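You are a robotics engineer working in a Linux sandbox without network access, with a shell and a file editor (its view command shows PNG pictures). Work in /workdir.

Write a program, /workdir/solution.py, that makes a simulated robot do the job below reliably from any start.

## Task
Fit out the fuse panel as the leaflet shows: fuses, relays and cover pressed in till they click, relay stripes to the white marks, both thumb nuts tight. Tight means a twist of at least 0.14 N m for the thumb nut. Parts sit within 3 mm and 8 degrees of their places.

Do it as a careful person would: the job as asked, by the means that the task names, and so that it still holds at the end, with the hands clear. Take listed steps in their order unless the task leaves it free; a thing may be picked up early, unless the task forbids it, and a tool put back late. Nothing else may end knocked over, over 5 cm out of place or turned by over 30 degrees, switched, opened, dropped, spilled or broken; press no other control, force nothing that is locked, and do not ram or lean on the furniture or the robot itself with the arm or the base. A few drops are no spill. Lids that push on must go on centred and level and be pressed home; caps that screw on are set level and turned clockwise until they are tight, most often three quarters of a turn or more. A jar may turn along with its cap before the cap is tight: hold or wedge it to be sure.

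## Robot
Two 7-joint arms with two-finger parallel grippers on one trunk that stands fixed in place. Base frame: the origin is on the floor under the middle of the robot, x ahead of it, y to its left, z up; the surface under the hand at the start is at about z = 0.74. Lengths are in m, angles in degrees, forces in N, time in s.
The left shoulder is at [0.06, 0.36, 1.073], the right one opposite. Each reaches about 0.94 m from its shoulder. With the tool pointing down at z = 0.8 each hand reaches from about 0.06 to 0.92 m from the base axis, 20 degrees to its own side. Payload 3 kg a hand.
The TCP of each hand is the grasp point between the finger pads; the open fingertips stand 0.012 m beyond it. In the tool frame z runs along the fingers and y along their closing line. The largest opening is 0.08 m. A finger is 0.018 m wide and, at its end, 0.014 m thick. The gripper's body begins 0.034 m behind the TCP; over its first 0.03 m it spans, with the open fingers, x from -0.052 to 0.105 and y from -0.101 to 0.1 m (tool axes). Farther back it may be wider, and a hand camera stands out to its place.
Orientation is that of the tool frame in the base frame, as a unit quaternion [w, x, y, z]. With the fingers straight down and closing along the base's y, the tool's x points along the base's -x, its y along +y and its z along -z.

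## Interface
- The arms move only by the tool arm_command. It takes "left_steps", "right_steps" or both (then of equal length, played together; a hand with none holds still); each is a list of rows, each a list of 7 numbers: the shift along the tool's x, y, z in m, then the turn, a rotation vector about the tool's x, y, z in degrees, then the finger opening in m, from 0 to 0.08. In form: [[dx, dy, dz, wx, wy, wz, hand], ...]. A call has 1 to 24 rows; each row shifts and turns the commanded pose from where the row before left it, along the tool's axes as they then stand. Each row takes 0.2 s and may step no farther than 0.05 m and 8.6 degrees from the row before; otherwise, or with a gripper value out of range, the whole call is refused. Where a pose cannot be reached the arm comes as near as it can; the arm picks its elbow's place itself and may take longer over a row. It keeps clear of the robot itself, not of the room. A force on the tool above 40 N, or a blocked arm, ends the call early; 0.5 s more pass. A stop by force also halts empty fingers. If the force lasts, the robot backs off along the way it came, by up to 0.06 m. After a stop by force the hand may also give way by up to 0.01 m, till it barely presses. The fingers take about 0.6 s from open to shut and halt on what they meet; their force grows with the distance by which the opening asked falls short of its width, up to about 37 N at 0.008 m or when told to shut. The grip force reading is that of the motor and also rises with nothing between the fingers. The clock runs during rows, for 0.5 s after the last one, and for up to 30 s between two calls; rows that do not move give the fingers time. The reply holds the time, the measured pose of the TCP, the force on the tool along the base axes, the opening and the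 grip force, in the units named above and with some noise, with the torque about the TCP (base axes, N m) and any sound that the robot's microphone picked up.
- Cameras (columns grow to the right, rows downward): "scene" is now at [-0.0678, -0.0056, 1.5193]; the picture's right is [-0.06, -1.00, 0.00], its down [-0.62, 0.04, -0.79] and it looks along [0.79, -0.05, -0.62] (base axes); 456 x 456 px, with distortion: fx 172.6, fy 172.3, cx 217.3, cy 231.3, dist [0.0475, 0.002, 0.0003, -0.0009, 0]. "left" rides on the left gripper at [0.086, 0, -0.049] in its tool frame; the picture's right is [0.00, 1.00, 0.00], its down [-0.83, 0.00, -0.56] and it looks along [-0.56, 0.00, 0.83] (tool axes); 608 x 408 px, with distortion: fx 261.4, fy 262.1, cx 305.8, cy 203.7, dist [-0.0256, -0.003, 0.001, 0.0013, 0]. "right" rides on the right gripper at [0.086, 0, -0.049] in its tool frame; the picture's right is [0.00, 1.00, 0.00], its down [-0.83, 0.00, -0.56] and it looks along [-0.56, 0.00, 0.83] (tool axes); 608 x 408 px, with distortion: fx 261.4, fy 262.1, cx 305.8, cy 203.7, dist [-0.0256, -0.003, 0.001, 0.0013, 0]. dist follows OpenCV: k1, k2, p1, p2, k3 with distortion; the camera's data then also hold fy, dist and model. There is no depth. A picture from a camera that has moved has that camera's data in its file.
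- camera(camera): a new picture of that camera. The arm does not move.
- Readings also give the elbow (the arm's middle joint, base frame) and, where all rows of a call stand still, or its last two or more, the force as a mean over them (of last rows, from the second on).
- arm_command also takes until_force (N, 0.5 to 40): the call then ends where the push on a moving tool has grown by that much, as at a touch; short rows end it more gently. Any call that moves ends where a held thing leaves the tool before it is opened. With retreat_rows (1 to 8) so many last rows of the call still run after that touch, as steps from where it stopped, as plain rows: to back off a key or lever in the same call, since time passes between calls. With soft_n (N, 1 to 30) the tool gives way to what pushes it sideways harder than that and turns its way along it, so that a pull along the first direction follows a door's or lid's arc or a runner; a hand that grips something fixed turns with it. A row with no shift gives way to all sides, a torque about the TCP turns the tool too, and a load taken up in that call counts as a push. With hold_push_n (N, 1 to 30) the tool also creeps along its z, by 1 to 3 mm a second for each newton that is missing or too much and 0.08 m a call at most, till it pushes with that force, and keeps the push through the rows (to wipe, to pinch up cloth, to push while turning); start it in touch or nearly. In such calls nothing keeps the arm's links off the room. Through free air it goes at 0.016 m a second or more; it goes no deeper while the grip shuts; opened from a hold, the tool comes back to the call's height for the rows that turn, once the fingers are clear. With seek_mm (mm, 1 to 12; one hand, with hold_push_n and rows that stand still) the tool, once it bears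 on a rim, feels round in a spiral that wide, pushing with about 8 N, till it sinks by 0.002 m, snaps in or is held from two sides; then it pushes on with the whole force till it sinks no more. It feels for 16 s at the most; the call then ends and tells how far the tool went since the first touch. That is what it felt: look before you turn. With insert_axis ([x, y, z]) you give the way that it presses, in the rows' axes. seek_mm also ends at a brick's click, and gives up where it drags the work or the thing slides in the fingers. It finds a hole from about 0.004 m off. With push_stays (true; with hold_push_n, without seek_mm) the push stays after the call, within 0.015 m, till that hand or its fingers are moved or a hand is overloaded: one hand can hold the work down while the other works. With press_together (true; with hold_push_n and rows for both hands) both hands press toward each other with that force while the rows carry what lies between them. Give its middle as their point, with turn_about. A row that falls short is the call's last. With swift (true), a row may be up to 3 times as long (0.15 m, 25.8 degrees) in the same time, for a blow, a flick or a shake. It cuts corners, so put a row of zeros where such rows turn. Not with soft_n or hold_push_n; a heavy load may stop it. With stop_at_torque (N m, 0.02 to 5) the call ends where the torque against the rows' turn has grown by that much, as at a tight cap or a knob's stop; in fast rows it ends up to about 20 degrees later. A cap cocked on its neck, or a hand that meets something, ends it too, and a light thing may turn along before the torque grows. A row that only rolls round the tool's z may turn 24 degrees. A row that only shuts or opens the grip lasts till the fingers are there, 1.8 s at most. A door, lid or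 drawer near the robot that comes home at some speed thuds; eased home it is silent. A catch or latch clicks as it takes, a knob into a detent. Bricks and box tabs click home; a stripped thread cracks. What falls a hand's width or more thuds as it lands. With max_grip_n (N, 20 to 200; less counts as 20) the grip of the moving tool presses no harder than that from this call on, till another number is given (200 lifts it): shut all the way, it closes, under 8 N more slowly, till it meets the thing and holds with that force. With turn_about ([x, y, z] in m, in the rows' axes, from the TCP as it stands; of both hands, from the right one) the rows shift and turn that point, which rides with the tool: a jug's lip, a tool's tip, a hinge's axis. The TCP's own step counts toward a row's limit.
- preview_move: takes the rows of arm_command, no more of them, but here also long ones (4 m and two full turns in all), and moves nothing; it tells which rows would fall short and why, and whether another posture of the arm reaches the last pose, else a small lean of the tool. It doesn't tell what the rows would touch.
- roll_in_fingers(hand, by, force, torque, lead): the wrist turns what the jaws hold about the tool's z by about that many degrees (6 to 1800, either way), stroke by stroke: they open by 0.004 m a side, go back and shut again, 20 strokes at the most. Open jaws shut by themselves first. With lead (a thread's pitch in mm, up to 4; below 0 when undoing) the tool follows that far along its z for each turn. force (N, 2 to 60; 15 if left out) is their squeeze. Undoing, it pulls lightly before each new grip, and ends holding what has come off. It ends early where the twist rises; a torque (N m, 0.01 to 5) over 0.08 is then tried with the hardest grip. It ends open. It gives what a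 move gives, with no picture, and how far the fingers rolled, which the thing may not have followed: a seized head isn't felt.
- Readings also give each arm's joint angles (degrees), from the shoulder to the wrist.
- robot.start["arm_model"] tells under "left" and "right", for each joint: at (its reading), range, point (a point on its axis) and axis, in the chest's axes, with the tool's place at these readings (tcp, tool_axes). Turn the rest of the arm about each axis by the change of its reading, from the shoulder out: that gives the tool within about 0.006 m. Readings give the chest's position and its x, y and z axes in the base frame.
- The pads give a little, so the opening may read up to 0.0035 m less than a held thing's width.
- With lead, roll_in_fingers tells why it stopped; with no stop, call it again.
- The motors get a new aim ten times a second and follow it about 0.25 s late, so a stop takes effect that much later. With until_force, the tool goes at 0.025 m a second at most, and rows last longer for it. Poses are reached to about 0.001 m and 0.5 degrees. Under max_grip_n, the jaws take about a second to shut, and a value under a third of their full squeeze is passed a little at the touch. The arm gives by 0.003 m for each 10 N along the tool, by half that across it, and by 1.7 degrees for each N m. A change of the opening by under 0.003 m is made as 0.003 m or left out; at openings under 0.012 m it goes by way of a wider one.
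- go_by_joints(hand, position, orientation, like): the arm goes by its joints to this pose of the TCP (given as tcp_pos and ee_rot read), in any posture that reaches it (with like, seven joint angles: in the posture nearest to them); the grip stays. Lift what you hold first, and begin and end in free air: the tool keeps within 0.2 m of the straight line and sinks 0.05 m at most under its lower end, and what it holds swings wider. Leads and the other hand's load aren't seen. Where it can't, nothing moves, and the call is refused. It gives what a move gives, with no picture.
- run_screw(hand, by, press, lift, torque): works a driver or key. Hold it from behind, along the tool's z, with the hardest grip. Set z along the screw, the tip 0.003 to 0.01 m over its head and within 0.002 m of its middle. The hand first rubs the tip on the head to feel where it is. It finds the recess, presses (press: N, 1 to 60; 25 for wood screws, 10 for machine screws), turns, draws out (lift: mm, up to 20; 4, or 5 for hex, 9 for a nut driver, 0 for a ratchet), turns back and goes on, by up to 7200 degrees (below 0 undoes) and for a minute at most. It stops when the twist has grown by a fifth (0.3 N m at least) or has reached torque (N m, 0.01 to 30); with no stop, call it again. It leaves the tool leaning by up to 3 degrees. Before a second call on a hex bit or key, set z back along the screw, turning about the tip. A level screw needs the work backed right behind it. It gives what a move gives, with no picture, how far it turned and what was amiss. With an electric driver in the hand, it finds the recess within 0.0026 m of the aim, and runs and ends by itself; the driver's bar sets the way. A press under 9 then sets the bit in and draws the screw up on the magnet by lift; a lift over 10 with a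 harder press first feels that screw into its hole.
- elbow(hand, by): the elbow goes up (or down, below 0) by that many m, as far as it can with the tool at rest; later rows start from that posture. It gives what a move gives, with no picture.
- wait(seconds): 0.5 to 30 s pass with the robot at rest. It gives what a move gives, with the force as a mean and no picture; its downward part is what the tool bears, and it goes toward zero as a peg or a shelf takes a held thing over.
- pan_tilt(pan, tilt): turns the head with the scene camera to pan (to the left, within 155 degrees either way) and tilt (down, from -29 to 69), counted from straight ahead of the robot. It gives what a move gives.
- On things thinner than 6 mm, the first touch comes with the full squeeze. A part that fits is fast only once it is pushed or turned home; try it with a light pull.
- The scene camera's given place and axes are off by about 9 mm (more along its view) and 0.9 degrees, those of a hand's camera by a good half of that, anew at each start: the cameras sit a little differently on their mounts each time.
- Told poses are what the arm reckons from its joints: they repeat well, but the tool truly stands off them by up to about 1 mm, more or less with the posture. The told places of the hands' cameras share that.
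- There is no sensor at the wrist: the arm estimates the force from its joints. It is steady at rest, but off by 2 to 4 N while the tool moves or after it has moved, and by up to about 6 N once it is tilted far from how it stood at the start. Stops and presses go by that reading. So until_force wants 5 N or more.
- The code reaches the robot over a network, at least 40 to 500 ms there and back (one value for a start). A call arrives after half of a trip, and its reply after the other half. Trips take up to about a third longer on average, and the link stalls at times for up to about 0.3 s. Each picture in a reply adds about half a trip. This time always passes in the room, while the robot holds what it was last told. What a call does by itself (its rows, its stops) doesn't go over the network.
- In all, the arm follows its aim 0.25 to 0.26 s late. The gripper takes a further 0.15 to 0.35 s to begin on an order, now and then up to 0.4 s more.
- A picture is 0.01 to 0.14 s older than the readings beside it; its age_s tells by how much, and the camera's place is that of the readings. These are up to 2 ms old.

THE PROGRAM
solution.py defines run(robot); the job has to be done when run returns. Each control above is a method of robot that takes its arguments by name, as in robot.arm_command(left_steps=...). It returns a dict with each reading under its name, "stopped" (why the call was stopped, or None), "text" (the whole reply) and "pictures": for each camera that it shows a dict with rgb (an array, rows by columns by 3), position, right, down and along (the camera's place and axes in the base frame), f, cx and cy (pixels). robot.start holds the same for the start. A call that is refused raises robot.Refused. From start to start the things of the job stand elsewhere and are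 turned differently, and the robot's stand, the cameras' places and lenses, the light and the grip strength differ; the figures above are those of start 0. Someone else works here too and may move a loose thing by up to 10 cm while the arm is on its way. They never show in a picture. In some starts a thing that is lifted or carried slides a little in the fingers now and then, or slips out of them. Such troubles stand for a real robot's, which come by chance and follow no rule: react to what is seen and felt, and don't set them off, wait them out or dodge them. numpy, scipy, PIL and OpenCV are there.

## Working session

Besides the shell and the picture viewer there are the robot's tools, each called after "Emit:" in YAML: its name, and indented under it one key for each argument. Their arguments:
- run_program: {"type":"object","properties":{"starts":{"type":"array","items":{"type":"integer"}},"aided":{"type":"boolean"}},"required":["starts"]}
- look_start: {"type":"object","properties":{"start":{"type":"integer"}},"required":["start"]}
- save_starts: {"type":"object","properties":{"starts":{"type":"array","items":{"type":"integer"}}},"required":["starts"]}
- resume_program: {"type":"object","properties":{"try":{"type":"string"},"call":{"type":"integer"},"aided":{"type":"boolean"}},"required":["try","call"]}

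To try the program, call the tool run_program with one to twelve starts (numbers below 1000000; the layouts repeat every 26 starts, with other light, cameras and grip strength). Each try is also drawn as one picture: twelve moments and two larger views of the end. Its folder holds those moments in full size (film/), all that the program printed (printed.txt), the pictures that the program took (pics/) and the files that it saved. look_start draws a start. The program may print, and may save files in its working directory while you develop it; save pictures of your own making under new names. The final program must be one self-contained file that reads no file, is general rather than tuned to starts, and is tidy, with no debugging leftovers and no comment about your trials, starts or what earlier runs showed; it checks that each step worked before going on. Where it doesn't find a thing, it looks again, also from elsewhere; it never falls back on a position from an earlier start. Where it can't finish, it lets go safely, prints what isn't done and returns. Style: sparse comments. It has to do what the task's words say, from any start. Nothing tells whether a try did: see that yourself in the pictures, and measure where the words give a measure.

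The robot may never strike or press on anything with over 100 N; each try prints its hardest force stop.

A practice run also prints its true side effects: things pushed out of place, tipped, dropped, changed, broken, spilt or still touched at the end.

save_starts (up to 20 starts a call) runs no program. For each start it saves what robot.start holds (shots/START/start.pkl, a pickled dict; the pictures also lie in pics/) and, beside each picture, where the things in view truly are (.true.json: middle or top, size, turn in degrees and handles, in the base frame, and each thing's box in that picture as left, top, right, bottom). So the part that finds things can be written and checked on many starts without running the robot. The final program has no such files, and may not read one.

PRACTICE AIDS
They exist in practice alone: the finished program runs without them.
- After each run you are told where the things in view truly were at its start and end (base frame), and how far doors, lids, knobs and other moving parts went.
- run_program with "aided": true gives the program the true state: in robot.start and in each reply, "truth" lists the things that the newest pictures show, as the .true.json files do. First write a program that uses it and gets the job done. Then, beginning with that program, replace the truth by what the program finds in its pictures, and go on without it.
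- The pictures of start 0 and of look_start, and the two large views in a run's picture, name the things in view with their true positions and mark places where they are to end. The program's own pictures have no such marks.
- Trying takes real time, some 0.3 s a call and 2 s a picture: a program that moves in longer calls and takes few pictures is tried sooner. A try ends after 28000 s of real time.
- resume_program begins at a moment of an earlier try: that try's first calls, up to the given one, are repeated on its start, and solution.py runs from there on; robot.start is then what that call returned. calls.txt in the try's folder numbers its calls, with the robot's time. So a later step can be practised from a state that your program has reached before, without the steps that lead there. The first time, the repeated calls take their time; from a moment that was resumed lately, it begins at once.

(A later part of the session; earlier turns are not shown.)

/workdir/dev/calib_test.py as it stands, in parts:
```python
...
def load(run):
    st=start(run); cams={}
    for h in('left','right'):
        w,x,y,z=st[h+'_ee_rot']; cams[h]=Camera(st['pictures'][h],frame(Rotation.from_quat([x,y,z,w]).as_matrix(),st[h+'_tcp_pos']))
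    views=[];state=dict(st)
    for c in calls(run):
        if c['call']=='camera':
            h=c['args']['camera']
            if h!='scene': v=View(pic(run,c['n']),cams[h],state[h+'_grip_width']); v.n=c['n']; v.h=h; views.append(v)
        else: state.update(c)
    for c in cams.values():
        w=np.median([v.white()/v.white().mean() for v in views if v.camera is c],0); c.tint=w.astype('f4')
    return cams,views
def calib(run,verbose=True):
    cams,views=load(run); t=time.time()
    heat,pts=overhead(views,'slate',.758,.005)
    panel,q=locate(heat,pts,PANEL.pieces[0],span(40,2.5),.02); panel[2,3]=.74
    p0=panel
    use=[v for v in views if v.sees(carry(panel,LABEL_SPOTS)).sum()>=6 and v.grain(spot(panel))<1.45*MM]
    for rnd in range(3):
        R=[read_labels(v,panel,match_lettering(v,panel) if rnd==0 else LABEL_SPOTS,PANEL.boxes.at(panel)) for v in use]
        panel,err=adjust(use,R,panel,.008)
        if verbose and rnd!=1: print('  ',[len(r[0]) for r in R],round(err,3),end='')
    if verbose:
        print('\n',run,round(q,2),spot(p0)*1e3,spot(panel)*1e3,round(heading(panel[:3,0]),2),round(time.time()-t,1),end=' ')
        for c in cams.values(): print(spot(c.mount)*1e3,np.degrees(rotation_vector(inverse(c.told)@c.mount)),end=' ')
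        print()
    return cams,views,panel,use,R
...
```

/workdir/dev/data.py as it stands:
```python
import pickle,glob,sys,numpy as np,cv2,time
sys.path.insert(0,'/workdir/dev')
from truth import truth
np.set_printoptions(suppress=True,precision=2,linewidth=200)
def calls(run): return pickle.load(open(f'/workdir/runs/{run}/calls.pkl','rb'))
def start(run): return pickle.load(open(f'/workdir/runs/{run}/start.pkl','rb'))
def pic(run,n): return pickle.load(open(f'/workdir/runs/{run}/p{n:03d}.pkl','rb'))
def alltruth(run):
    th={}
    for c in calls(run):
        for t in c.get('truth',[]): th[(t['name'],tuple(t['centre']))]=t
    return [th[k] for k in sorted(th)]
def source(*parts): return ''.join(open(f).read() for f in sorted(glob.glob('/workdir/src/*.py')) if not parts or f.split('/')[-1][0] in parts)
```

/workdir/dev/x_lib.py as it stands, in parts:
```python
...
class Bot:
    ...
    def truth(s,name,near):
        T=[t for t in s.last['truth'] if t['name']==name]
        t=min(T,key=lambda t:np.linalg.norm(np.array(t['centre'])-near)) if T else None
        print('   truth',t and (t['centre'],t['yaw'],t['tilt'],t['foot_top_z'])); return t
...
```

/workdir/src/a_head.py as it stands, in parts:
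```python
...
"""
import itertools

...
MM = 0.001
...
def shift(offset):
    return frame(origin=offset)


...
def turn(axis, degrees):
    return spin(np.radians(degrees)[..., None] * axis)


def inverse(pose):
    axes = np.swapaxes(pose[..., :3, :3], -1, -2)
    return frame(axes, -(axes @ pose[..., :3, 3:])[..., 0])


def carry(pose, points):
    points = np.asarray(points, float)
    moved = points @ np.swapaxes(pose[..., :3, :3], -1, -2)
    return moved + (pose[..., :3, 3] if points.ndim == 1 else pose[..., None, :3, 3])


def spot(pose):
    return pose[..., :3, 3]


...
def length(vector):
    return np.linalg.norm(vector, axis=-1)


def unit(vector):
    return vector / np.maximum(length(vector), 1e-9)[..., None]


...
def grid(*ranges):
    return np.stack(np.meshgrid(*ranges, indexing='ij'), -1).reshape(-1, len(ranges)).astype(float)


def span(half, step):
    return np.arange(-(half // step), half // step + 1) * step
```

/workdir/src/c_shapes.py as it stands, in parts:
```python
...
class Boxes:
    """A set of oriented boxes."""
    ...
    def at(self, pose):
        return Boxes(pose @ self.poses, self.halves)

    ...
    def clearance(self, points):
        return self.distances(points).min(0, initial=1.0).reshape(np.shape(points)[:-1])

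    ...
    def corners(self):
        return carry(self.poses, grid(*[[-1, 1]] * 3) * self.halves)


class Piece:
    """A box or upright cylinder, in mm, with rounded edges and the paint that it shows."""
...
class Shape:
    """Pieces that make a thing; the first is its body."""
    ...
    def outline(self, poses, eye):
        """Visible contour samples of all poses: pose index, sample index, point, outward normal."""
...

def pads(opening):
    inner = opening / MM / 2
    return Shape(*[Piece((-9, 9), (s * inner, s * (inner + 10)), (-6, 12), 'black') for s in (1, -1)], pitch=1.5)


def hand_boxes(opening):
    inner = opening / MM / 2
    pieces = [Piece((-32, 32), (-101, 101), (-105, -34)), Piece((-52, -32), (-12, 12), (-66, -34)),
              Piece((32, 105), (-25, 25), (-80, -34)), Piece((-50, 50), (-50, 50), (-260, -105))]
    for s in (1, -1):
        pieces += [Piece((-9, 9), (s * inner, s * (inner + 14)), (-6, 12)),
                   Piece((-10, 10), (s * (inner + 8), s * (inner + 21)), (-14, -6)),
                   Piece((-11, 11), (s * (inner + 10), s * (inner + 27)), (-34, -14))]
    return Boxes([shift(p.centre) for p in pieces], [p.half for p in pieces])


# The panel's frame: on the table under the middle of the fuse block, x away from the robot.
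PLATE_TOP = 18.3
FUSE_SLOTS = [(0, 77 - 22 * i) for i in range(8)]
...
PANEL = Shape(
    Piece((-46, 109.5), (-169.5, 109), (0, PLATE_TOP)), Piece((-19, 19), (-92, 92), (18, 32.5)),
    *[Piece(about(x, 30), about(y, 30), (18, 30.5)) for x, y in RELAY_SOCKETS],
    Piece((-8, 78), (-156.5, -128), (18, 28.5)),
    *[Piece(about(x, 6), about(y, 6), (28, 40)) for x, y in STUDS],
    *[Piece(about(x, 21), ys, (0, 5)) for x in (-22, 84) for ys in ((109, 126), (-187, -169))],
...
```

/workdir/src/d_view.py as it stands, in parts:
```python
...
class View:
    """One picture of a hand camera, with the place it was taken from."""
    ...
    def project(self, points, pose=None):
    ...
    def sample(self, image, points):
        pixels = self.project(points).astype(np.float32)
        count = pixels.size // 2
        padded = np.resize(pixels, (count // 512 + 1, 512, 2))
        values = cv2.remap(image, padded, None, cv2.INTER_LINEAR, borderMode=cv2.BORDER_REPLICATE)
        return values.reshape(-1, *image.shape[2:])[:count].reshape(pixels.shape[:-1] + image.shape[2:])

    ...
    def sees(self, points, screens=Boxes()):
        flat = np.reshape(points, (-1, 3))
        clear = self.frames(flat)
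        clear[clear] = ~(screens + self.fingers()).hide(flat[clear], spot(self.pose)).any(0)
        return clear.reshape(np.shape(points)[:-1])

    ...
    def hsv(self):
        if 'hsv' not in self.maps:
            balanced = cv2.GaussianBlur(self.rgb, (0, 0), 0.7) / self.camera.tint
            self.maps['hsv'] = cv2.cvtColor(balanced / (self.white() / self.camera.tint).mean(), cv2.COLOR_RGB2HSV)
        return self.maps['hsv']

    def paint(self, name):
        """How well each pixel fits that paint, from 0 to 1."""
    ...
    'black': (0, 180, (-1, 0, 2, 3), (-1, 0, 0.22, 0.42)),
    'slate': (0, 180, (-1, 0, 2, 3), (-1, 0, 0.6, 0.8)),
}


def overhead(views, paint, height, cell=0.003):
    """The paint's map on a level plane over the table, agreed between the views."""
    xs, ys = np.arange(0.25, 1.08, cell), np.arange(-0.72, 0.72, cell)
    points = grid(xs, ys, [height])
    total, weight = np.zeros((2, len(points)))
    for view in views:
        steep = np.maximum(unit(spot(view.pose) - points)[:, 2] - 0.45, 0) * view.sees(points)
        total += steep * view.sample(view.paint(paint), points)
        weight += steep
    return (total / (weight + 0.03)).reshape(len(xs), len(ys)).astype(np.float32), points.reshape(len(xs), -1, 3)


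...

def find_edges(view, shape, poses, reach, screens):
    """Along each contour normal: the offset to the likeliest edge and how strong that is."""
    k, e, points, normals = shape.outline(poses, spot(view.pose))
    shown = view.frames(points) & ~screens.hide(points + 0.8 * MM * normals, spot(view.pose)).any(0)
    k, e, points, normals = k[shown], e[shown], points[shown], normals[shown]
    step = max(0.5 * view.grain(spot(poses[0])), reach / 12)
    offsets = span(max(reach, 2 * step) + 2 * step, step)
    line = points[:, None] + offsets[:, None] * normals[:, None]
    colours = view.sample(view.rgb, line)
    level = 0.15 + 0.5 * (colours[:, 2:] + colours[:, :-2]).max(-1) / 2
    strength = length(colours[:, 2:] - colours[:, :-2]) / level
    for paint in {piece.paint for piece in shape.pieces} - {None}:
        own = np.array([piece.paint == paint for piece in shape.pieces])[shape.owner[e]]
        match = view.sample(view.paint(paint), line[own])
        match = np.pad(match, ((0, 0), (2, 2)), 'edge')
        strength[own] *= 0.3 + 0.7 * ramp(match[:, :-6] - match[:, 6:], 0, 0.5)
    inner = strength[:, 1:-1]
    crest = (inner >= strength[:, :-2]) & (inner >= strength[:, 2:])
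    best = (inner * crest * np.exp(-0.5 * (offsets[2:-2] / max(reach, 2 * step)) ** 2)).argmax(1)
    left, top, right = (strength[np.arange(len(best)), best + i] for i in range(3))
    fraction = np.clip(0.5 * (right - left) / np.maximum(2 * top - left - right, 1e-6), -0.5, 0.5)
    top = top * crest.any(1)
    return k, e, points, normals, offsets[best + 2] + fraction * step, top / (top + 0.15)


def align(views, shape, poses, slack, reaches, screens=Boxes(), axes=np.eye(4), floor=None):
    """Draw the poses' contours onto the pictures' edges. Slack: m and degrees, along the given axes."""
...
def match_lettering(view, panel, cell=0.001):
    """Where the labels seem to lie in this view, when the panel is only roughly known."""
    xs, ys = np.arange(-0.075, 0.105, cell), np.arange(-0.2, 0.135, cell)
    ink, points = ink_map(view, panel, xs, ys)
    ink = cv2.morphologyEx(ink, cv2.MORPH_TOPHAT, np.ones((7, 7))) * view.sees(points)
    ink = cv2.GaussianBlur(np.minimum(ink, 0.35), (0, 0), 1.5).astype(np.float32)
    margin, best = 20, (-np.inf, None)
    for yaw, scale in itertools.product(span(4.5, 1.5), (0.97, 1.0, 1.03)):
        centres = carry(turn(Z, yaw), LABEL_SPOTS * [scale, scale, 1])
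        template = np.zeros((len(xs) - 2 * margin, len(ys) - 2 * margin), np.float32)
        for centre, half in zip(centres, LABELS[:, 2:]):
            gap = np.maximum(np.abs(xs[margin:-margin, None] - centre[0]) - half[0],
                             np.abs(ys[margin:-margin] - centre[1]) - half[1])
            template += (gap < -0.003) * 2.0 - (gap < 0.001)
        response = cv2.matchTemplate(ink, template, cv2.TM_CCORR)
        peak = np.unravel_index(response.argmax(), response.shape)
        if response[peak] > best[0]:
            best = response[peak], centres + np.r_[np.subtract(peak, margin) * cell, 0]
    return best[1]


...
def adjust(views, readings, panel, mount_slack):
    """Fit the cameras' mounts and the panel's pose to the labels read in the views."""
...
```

View /workdir/tmp/m.png

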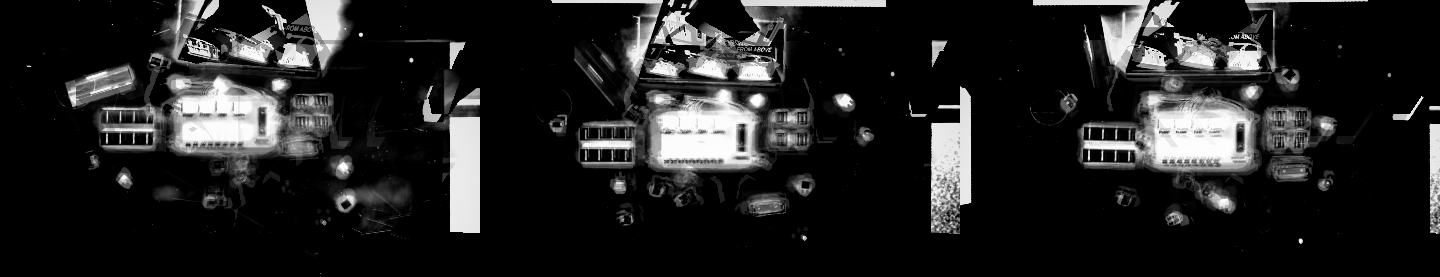

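```bash
cd /workdir && python3 - <<'EOF'
import re
s=open('src/d_view.py').read()
a=s.index('def overhead('); b=s.index('def find_edges(')
s=s[:a]+'''class Overhead:
    """Maps of paints on level planes over the table, agreed between several views."""

    def __init__(self, views, cell):
        self.views, self.cell = views, cell
        self.xs, self.ys = np.arange(0.25, 1.08, cell), np.arange(-0.72, 0.72, cell)
        self.weights = {}

    def heat(self, paint, height):
        points = grid(self.xs, self.ys, [height])
        if not self.weights:
            for view in self.views:
                self.weights[view] = np.maximum(unit(spot(view.pose) - points)[:, 2] - 0.45, 0) * view.sees(points)
        total = np.zeros(len(points))
        for view, weight in self.weights.items():
            total[weight > 0] += weight[weight > 0] * view.sample(view.paint(paint), points[weight > 0])
        return (total / (sum(self.weights.values()) + 0.03)).reshape(len(self.xs), -1).astype(np.float32)

    def locate(self, pieces, table, yaws, free=Boxes(), rim=0.012):
        """Level pose at which the pieces best cover their paints, clear of the given boxes; how well."""
        heats = [self.heat(piece.paint, table + piece.centre[2] + piece.half[2]) for piece in pieces]
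        allowed = free.clearance(grid(self.xs, self.ys, [table + 2 * MM])).reshape(len(self.xs), -1) > 0
        steps = span(max(length(np.abs(p.centre[:2]) + p.half[:2]) for p in pieces) + 2 * rim, self.cell)
        best = -np.inf, None
        for yaw in yaws:
            local, response = carry(turn(Z, -yaw), grid(steps, steps, [0])), 0
            for piece, heat in zip(pieces, heats):
                excess = (np.abs(local - piece.centre) - piece.half)[:, :2].max(1).reshape(len(steps), -1)
                inside, around = excess < 0, (excess > 0) & (excess < rim)
                kernel = inside / inside.sum() - around / around.sum()
                response += cv2.filter2D(heat * allowed, -1, kernel, borderType=cv2.BORDER_CONSTANT) / len(pieces)
            i, j = np.unravel_index(response.argmax(), response.shape)
            if response[i, j] > best[0]:
                best = response[i, j], shift([self.xs[i], self.ys[j], table]) @ turn(Z, yaw)
        return best[::-1]


'''+s[b:]
s=s.replace("""    'slate': (0, 180, (-1, 0, 2, 3), (-1, 0, 0.6, 0.8)),
""","""    'slate': (0, 180, (-1, 0, 0.3, 0.5), (-1, 0, 0.7, 0.85)),
    'red': (358, 8, (0.35, 0.55, 2, 3), (0.1, 0.2, 3, 4)),
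""")
open('src/d_view.py','w').write(s)
s=open('src/c_shapes.py').read()
s=s.replace("(0, PLATE_TOP)), Piece((-19, 19), (-92, 92), (18, 32.5)),","(0, PLATE_TOP), 'slate'), Piece((-8, 78), (-156.5, -128), (18, 28.5), 'red'),\n    Piece((-19, 19), (-92, 92), (18, 32.5)),").replace("    Piece((-8, 78), (-156.5, -128), (18, 28.5)),\n","")
open('src/c_shapes.py','w').write(s)
s=open('dev/calib_test.py').read()
s=s.replace("""    heat,pts=overhead(views,'slate',.758,.005)
    panel,q=locate(heat,pts,PANEL.pieces[0],span(40,2.5),.02); panel[2,3]=.74
""","""    panel,q=Overhead(views,.005).locate(PANEL.pieces[:2],.74,span(40,2.5))
""")
open('dev/calib_test.py','w').write(s)
EOF
python3 dev/calib_test.py
```

```text
   [12, 13, 13, 13, 13, 13] 0.053   [12, 13, 13, 13, 13, 13] 0.054
 013_start0 0.4 [640. -25. 740.] [629.98 -24.41 739.46] -0.14 2.5 [ 81.49   5.51 -44.63] [-0.1  -0.01 -0.28] [ 88.31   2.16 -47.39] [-0.2   0.11  0.52] 
   [10, 13, 13, 13, 11, 11] 0.057   [10, 13, 13, 13, 10, 13] 0.056
 013_start1 0.36 [685.  75. 740.] [679.64  75.86 739.59] 0.08 2.4 [ 87.35  -5.33 -46.67] [-0.29  0.36 -0.57] [ 86.72  -2.59 -59.  ] [-0.02  0.39  0.03] 
   [13, 13, 12, 12, 13, 13] 0.052   [12, 13, 13, 13, 13, 13] 0.048
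 013_start2 0.44 [640.  25. 740.] [629.78  25.55 739.72] -0.21 2.5 [ 80.24  -4.02 -38.12] [ 0.15 -0.09 -0.13] [ 85.59  -0.79 -48.51] [-0.45  0.13  0.06] 
   [1, 7, 1, 1, 1, 4] 0.044   [13, 13, 13, 10, 13, 13] 0.057
 013_start3 0.36 [620.  20. 740.] [629.21  25.3  740.65] -0.12 2.2 [ 93.23  -2.94 -44.67] [-0.26  0.26 -0.07] [ 88.3    5.07 -45.67] [-0.36  0.31  0.55] 
   [0, 12, 13, 12, 13, 9] 0.048   [10, 12, 13, 12, 13, 13] 0.055
 013_start4 0.49 [630. -70. 740.] [629.75 -74.61 739.55] -0.21 2.2 [ 87.25  -2.07 -47.32] [-0.33 -0.44  0.24] [ 91.9   -0.04 -48.38] [-0.4  -0.72  0.17] 
   [1, 4, 3, 1, 1, 4] 0.032   [13, 13, 13, 13, 13, 13] 0.049
 013_start5 0.43 [620.  20. 740.] [630.49  25.26 739.1 ] -0.05 2.2 [ 89.15  -2.65 -49.21] [-0.04  0.74  0.46] [ 87.03   4.56 -45.59] [-0.21  0.46  0.3 ] 
   [7, 13, 11, 11, 12, 11] 0.06   [11, 13, 13, 13, 11, 13] 0.058
 013_start6 0.39 [645.  75. 740.] [629.32  75.69 739.18] -0.15 2.2 [ 87.32  -2.62 -49.75] [-0.01 -0.61 -0.03] [ 87.23   2.2  -53.19] [ 0.12  0.   -0.11] 
   [13, 13, 13, 11, 13, 9] 0.057   [13, 13, 13, 13, 12, 13] 0.058
 013_start7 0.32 [640.  20. 740.] [629.94  25.82 739.96] -0.09 2.3 [ 85.89  -2.18 -48.37] [-0.13  0.12  0.48] [ 77.5   -1.14 -49.28] [-0.58  0.5   0.17] 
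   [13, 13, 9, 13, 13, 13] 0.055   [13, 13, 13, 13, 13, 13] 0.055
 013_start8 0.45 [630. -25. 740.] [629.35 -24.4  741.13] 0.36 2.2 [ 90.3   -4.64 -47.39] [ 0.47  0.74 -0.27] [ 83.12   0.61 -46.71] [-0.13 -0.05 -0.06] 
   [1, 1, 4, 1, 1, 1] 0.01   [10, 13, 13, 9, 11, 13] 0.065
 013_start9 0.48 [615.  70. 740.] [629.57  75.45 739.33] 0.04 2.0 [ 81.89  -2.19 -43.68] [-0.05  0.28  0.6 ] [ 91.78  -3.09 -51.  ] [-0.11  0.34  0.08] 
   [13, 13, 10, 13, 13, 11] 0.049   [13, 13, 13, 13, 13, 13] 0.052
 013_start10 0.4 [690.  25. 740.] [679.47  25.62 739.46] 0.01 2.2 [ 83.39  -2.58 -51.41] [-0.14  0.78  0.18] [ 84.6   -1.38 -47.32] [-0.4  -0.36 -0.38] 
   [4, 13, 13, 13, 12, 9] 0.057   [11, 13, 13, 13, 12, 13] 0.065
 013_start11 0.46 [630.  75. 740.] [629.4   75.54 739.07] -0.02 2.2 [ 94.9   -1.98 -53.7 ] [-0.73 -0.21  0.21] [ 89.32  -0.05 -45.01] [ 0.05 -0.22 -0.44] 
```

```bash
cd /workdir && python3 - <<'EOF'
s=open('src/c_shapes.py').read()
a=s.index('def pads('); b=s.index('def hand_boxes')
s=s[:a]+'''def pads(opening):
    """The finger pads, by their outer, lower and far edges; the inner ones are grooved."""
    inner = opening / MM / 2
    shape = Shape(*[Piece((-9, 9), (s * inner, s * (inner + 10)), (-6, 12), 'black') for s in (1, -1)], pitch=1.5)
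    x, y, z = np.abs(shape.points.T) / MM - [[0], [inner], [0]]
    across, upright = (x > 8.9) & (y > 2) & (y < 8), (x > 8.9) & (y > 9.9) & (z < 10)
    shape.size *= across | upright
    return shape


'''+s[b:]
open('src/c_shapes.py','w').write(s)
s=open('src/d_view.py').read()
s=s.replace("xs, ys = np.arange(-0.075, 0.105, cell), np.arange(-0.2, 0.135, cell)","xs, ys = np.arange(-0.08, 0.1, cell), np.arange(-0.205, 0.135, cell)").replace("margin, best = 20,","margin, best = 28,")
open('src/d_view.py','w').write(s)
s=open('dev/calib_test.py').read()
s=s.replace("PANEL.boxes.at(panel)) for v in use]","PANEL.boxes.at(panel) if rnd else Boxes()) for v in use]")
open('dev/calib_test.py','w').write(s)
EOF
cat > tmp/t.py <<'EOF'
import sys,copy; sys.path.insert(0,'/workdir/dev')
from calib_test import *
D=[];out=[]
for s in range(12):
    cams,views,panel,use,R=calib(f'013_start{s}',False)
    for h,c in cams.items():
        vs=[v for v in views if v.h==h]; row=[]
        for group in (vs[:-1],vs[-1:]):
            v=copy.copy(group[0]); v.rgb=np.median([g.rgb for g in group],0).astype('f4'); v.maps={}; v.tool=np.eye(4); w=np.mean([g.opening for g in group])
            P=align([v],pads(w),np.eye(4),np.array([.01,.01,.01,1e-3,1e-3,1e-3]),np.array([3,2,1.5,1,1])*MM)
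            row+=[*spot(P[0])*1e3]
            if s==1 and h=='right':
                im=cv2.resize((v.rgb*255).astype('u1')[...,::-1],None,fx=3,fy=3,interpolation=cv2.INTER_CUBIC)
                sh=pads(w);k,e,p,n=sh.outline(P,spot(v.pose))
                for u in (v.project(p[sh.size[e]>0])+.5)*3-.5: cv2.circle(im,tuple(np.round(u).astype(int)),1,(0,0,255),-1)
                for b in hand_boxes(w).corners():
                    hull=cv2.convexHull(((v.project(b)+.5)*3).astype('i4')); 
                    if carry(inverse(v.pose),b)[:,2].min()>0.005: cv2.polylines(im,[hull],True,(0,255,0),1)
                out.append(im[::-1,::-1][:450,200:1650])
        D.append(row); print(s,h,np.array(row),round(vs[0].opening,4),vs[-1].opening)
D=np.array(D);print(D.mean(0),D.std(0),(D[:,:3]-D[:,3:]).std(0))
cv2.imwrite('tmp/m.png',np.vstack(out))
EOF
python3 tmp/t.py
```

```text
0 left [-1.32  1.08  0.45 -2.35  1.08  0.85] 0.0799 0.0304
0 right [-0.44 -0.66  1.28 -1.65 -0.65  1.89] 0.0799 0.0297
1 left [-0.79  0.24  1.43 -2.07  0.33  1.93] 0.08 0.0295
1 right [-1.42 -0.08  1.31 -2.57 -0.1   2.03] 0.08 0.0302
2 left [-0.52  0.1   1.5  -1.58  0.3   1.97] 0.0799 0.0304
2 right [-1.39  0.61  1.04 -2.42  0.69  1.53] 0.0799 0.0304
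3 left [-0.14  0.32  0.49 -1.01  0.4   0.84] 0.08 0.03
3 right [-1.71 -0.13  0.56 -3.23 -0.15  0.8 ] 0.08 0.03
4 left [-1.16 -0.26  1.33 -2.11 -0.13  1.83] 0.0801 0.0302
4 right [-0.88  0.2   1.28 -1.71  0.29  0.03] 0.0801 0.0296
5 left [-1.08 -0.45  1.57 -2.05 -0.36  2.05] 0.08 0.0298
5 right [-0.93  0.53 -0.43 -2.17  0.48  0.51] 0.08 0.0296
6 left [-1.31  0.42  1.05 -2.59  0.55  1.55] 0.08 0.03
6 right [-0.53  0.33  1.75 -1.36  0.32  2.14] 0.08 0.0298
7 left [-0.46  0.33  1.08 -1.48  0.48  1.57] 0.0799 0.0297
7 right [-2.   -0.72  0.81 -3.02 -0.72  1.31] 0.0799 0.0305
8 left [-1.    0.49  0.31 -2.02  0.41  0.75] 0.08 0.0298
8 right [-0.43 -0.05 -0.01 -1.65 -0.2   0.55] 0.08 0.0298
9 left [-0.94  0.11  0.49 -1.75  0.14  2.51] 0.0801 0.0297
9 right [-1.27  0.67  2.05 -2.58  0.69  2.68] 0.0801 0.0304
10 left [-1.5   0.22  1.84 -2.58  0.24  2.41] 0.08 0.0295
10 right [-0.6  -0.42  1.69 -1.98 -0.37  2.37] 0.08 0.0298
11 left [-1.44  0.52  2.17 -2.08  0.55  2.69] 0.0802 0.03
11 right [-1.04 -0.56 -0.37 -2.28 -0.62  0.36] 0.0802 0.0304
[-1.01  0.12  1.03 -2.1   0.15  1.55] [0.45 0.45 0.7  0.51 0.46 0.77] [0.2  0.08 0.49]
```

View /workdir/tmp/m.png

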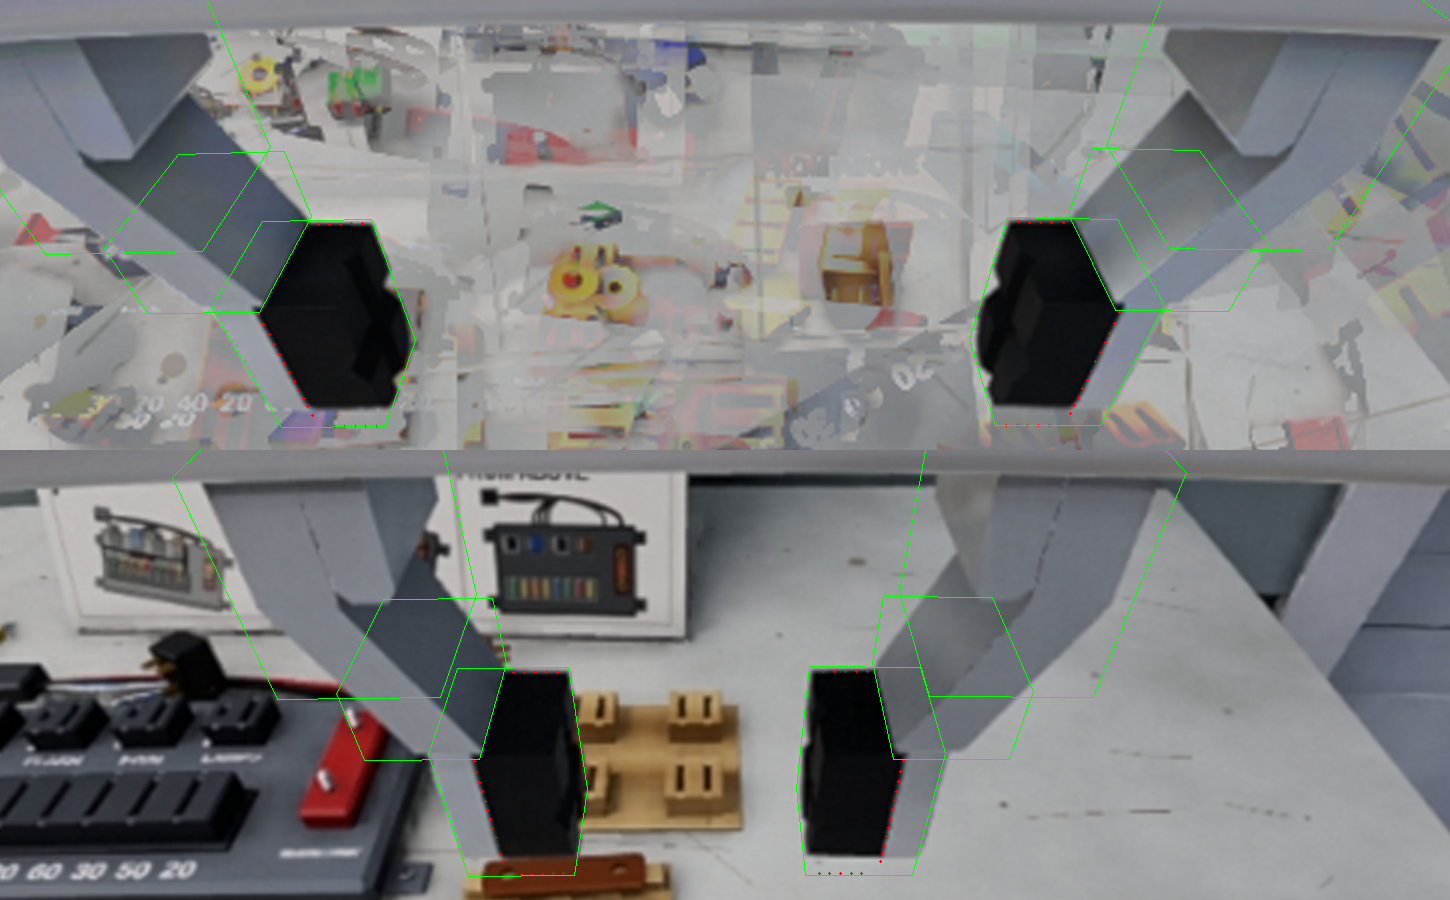

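```bash
cd /workdir && cat > tmp/t.py <<'EOF'
import sys,copy,pickle; sys.path.insert(0,'/workdir/dev')
from calib_test import *
V=[]
for s in range(12):
    cams,views,panel,use,R=calib(f'013_start{s}',False)
    for h,c in cams.items():
        vs=[v for v in views if v.h==h]; row=[]
        for group in (vs[:-1],vs[-1:]):
            v=copy.copy(group[0]); v.rgb=np.median([g.rgb for g in group],0).astype('f4'); v.maps={}; v.tool=np.eye(4); v.opening=np.mean([g.opening for g in group]); row.append(v)
        V.append(row)
def mk(opening,xf,t,zt,zb):
    inner = opening / MM / 2
    shape = Shape(*[Piece((-xf, xf), (s * inner, s * (inner + t)), (zt, zb), 'black') for s in (1, -1)], pitch=1.5)
    x, y, z = np.abs(shape.points.T) / MM - [[0], [inner], [0]]
    across, upright = (x > xf-.1) & (y > 2) & (y < 8), (x > xf-.1) & (y > t-.1) & (z < 7)
    shape.size *= across | upright
    return shape
par=np.array([9,10,-6,9.5])
for it in range(3):
  rows=[]
  for ci,pair in enumerate(V):
    for v in pair:
        sh=mk(v.opening,*par); P=align([v],sh,np.eye(4),np.array([.01,.01,.01,1e-3,1e-3,1e-3]),np.array([3,2,1.5,1])*MM)
        k,e,p,n,off,st=find_edges(v,sh,P,1.5*MM,Boxes()); ok=(sh.size[e]>0)&(st>.6)
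        for ee,nn,o in zip(e[ok],n[ok],off[ok]):
            q=sh.points[ee]/MM; r=np.zeros(4+3*len(V)); r[0]=nn[0]*np.sign(q[0]); r[1]=nn[1]*np.sign(q[1])*(abs(q[1])-v.opening*500>par[1]-.1); r[2]=nn[2]*(q[2]<par[2]+.01); r[3]=nn[2]*(q[2]>par[3]-.01)
            r[4+3*ci:7+3*ci]=nn; rows.append([*r,(o+nn@spot(P[0]))/MM])
  A=np.array(rows); w=np.ones(len(A)); Pr=np.c_[np.zeros((3*len(V),4)),np.eye(3*len(V))*.1/.6]
  for _ in range(5):
    x=np.linalg.lstsq(np.vstack([A[:,:-1]*w[:,None],Pr]),np.r_[A[:,-1]*w,np.zeros(len(Pr))],rcond=None)[0]; r=A[:,:-1]@x-A[:,-1]; w=1/np.sqrt(1+(r/.1)**2)
  par=par+x[:4]; print(par,np.median(abs(r)),x[4:].reshape(-1,3).std(0))
D=np.array([[spot(align([v],mk(v.opening,*par),np.eye(4),np.array([.01,.01,.01,1e-3,1e-3,1e-3]),np.array([3,2,1.5,1,1])*MM)[0])*1e3 for v in p] for p in V]); print(D.mean(0),(D[:,0]-D[:,1]).std(0))
EOF
python3 tmp/t.py
```

```text
[ 8.66  9.32 -5.42  9.6 ] 0.05513809578931894 [0.47 0.45 0.67]
[ 8.72  9.32 -5.4   9.62] 0.05185846336661676 [0.47 0.45 0.67]
[ 8.74  9.32 -5.39  9.61] 0.05122074958211369 [0.47 0.45 0.67]
[[ 0.36  0.11 -0.  ]
 [ 0.35  0.13  0.  ]] [0.21 0.07 0.14]
```

```bash
cd /workdir && python3 - <<'EOF'
s=open('src/c_shapes.py').read()
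a=s.index('def pads('); b=s.index('def hand_boxes')
s=s[:a]+'''def pads(opening):
    """The finger pads, by their outer, lower and far edges; the inner ones are grooved."""
    inner = opening / MM / 2
    shape = Shape(*[Piece((-8.75, 8.75), (s * inner, s * (inner + 9.3)), (-5.4, 9.6), 'black') for s in (1, -1)],
                  pitch=1.5)
    x, y, z = np.abs(shape.points.T) / MM - [[0], [inner], [0]]
    shape.size *= (x > 8.7) & ((y > 2) & (y < 8) | (y > 9.2) & (z < 7))
    return shape


'''+s[b:]
s=s.replace("PLATE_TOP = 18.3","PLATE_TOP = 18").replace("(18, 28.5)","(18, 28)").replace("(18, 32.5)","(18, 32)").replace("(18, 30.5)","(18, 30)")
open('src/c_shapes.py','w').write(s)
s=open('src/d_view.py').read()
s=s.replace("import itertools","import copy\nimport itertools")
s+='''
def pad_offset(views):
    """How far the finger pads seem to stand off their place in these views of one camera and opening."""
    still = copy.copy(views[0])
    still.rgb, still.tool, still.maps = np.median([view.rgb for view in views], 0), np.eye(4), {}
    shape = pads(np.mean([view.opening for view in views]))
    return spot(align([still], shape, np.eye(4), [0.01] * 3 + [0.001] * 3, np.array([3, 2, 1.5, 1, 1]) * MM)[0])

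'''
open('src/d_view.py','w').write(s)
s=open('src/a_head.py').read().replace("import itertools","import copy\nimport itertools"); open('src/a_head.py','w').write(s)
s=open('dev/calib_test.py').read()
s=s.replace("""        panel,err=adjust(use,R,panel,.008)
""","""        panel,err=adjust(use,R,panel,.008 if rnd<2 else 1e-4)
        if rnd==1:
            for h,c in cams.items(): c.mount=shift(-pad_offset([v for v in views if v.h==h and v.opening>.07]))@c.mount
""")
s+='''
def cached(run):
    import os
    f=f'/workdir/tmp/cal_{run}.pkl'
    if not os.path.exists(f):
        cams,views,panel,_,_=calib(run,False); pickle.dump(({h:c.mount for h,c in cams.items()},panel),open(f,'wb'))
    cams,views=load(run); m,panel=pickle.load(open(f,'rb'))
    for h in cams: cams[h].mount=m[h]
    return views,panel
'''
open('dev/calib_test.py','w').write(s)
EOF
cat > tmp/t.py <<'EOF'
import sys,copy,pickle; sys.path.insert(0,'/workdir/dev')
from calib_test import *
S={}
for s in range(12):
    views,panel=cached(f'013_start{s}'); print(spot(panel)*1e3,end=' ')
    T=truth(s)+[t for t in alltruth(f'013_start{s}') if 'holder' in t['name']]+[dict(name='table',centre=[x,y,.74],yaw=0) for x,y in((.4,0),(.4,.3),(.45,-.45))]+[dict(name=n,centre=carry(panel,np.array(p)*MM),yaw=0) for n,p in(('plate',(35,-105,18)),('redblock',(35,-142,28)),('block',(0,0,32)))]
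    for t in T:
        c=np.array(t['centre'],float); pts=[c]
        if 'nut' in t['name']: pts=[c+[.006,0,.003],c-[.006,0,-.003]]
        if 'cover' in t['name']: pts=[carry(shift(c)@turn(Z,t['yaw']),np.array([x,0,0])) for x in(-.06,.06)]
        if 'holder' in t['name']: pts=[c+[x,y,.008] for x in(-.03,0,.03) for y in(-.04,0,.04)]
        for v in views:
            for p in pts:
                if v.sees(p[None],PANEL.boxes.at(panel@shift([0,0,-.002])))[0] and unit(spot(v.pose)-p)[2]>.55:
                    u=np.round(v.project(p)).astype(int); S.setdefault(t['name'],[]).append(v.hsv()[u[1],u[0]])
print()
for k,a in sorted(S.items()):
    a=np.array(a); a[:,0]=(a[:,0]+60)%360-60; q=[3,15,50,85,97]
    print(f'{k:14s}{len(a):4d}',np.percentile(a[:,0],q).round(),np.percentile(a[:,1],q),np.percentile(a[:,2],q))
EOF
python3 tmp/t.py
```

```text
[629.88 -24.37 739.24] [679.67  75.79 739.7 ] [629.81  25.39 739.95] [629.33  25.05 740.12] [629.83 -74.56 739.72] [630.5   25.26 739.89] [629.2   75.68 739.21] [629.95  25.65 739.86] [629.57 -24.38 740.2 ] [629.34  75.36 740.23] [679.41  25.74 739.95] [629.13  75.59 740.22] 
black relay    166 [ 13.  29. 215. 232. 252.] [0.05 0.09 0.19 0.74 0.88] [0.04 0.07 0.13 0.23 0.34]
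block          122 [210. 215. 219. 223. 228.] [0.05 0.13 0.16 0.21 0.25] [0.21 0.27 0.34 0.48 0.62]
blue fuse      107 [219. 220. 221. 222. 223.] [0.69 0.79 0.88 0.92 0.95] [0.61 0.79 0.89 0.96 1.03]
blue relay      78 [219. 220. 221. 223. 235.] [0.52 0.7  0.85 0.9  0.93] [0.19 0.5  0.87 0.97 1.04]
brown relay     66 [17. 20. 21. 23. 32.] [0.42 0.57 0.71 0.81 0.89] [0.19 0.26 0.45 0.56 0.68]
copper link    100 [18. 18. 20. 25. 31.] [0.56 0.66 0.76 0.85 0.87] [0.4  0.49 0.78 1.15 1.32]
fuse cover      68 [193. 196. 198. 201. 204.] [0.09 0.1  0.12 0.16 0.18] [0.63 0.72 0.82 0.89 0.95]
fuse holder    149 [29. 30. 37. 40. 41.] [0.32 0.39 0.44 0.66 0.91] [0.29 0.56 0.98 1.1  1.16]
green fuse     188 [131. 133. 134. 135. 138.] [0.48 0.6  0.74 0.79 0.82] [0.48 0.54 0.63 0.72 0.82]
orange fuse     84 [17. 22. 25. 27. 28.] [0.59 0.82 0.88 0.9  0.94] [0.59 0.96 1.09 1.17 1.24]
plate          130 [214. 218. 222. 225. 233.] [0.07 0.11 0.15 0.17 0.2 ] [0.37 0.41 0.52 0.62 0.76]
red fuse        78 [-4. -2. -2. -1. -1.] [0.58 0.81 0.87 0.9  0.93] [0.68 0.81 0.91 1.   1.14]
redblock       125 [-2. -1.  0.  1.  2.] [0.55 0.64 0.81 0.85 0.88] [0.66 0.72 0.88 0.97 1.06]
relay holder   360 [30. 31. 34. 36. 37.] [0.4  0.44 0.52 0.61 0.75] [0.33 0.52 0.77 0.92 1.  ]
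table          207 [-33.  21.  84. 233. 287.] [0.   0.   0.01 0.02 0.03] [0.81 0.91 0.98 1.02 1.05]
thumb nut      323 [29. 36. 38. 42. 54.] [0.49 0.67 0.78 0.86 0.94] [0.28 0.45 0.67 1.02 1.26]
yellow fuse    268 [46. 49. 51. 52. 53.] [0.66 0.77 0.84 0.88 0.9 ] [0.69 1.   1.12 1.21 1.31]
```

```bash
cd /workdir && cat > dev/old.py <<'EOF'
from calib_test import *
VIEWS0,PANEL0=cached('013_start0'); CAM0={v.h:v.camera for v in VIEWS0}
def old(f):
    d=pickle.load(open(f'/workdir/runs/{f}.pkl','rb'))
    h=[k for k in d['pictures']][0]; return View(d['pictures'][h],CAM0[h],d[h+'_grip_width'])
def rect(v,T,a,b,res=.1,step=5,gam=.7):
    "plane z=0 of frame T; rows x, cols y (mm)"
    xs=np.arange(a[0],a[1],res);ys=np.arange(b[0],b[1],res)
    uv=v.project(carry(T,grid(xs,ys,[0])*MM)).reshape(len(xs),len(ys),2).astype('f4')
    im=(255*cv2.remap(v.rgb,uv,None,cv2.INTER_CUBIC).clip(0,1)**gam).astype('u1')[...,::-1].copy()
    for x in np.arange(np.ceil(a[0]/step),a[1]/step)*step:
        cv2.putText(im,f'{x:.0f}',(0,int((x-a[0])/res)+4),0,.4,(255,0,255))
        for y in np.arange(np.ceil(b[0]/step),b[1]/step)*step: cv2.circle(im,(int(round((y-b[0])/res)),int(round((x-a[0])/res))),1,(255,0,255),-1)
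    for y in np.arange(np.ceil(b[0]/step),b[1]/step)*step: cv2.putText(im,f'{y:.0f}',(int((y-b[0])/res)-8,10),0,.4,(255,0,255))
    return im
EOF
cat > tmp/t.py <<'EOF'
import sys; sys.path.insert(0,'/workdir/dev')
from old import *
out=[]
v=old('007_start0/a0'); w=old('007_start0/a1'); T=w.tool.copy()
for vv,z in((v,.7485),(v,.744),(w,.744)):
    T[2,3]=z; out.append(rect(vv,T,(-26,20),(-22,22)))
v=old('008_start0/r0'); w=old('008_start0/r1'); T=w.tool.copy(); o2=[]
T[2,3]=.766; o2.append(rect(v,T,(-26,20),(-22,22),gam=.45))
T[2,3]=.760; o2.append(rect(v,T,(-26,20),(-22,22),gam=.45))
v=old('008_start0/r6'); T=shift([.707,.0535,v.tool[2,3]-.003])@turn(Z,90); o2.append(rect(v,T,(-23,23),(-22,22),gam=.5))
cv2.imwrite('tmp/m.png',np.vstack([np.hstack(out),np.hstack(o2)]))
EOF
python3 tmp/t.py
```

```text
(no output)
```

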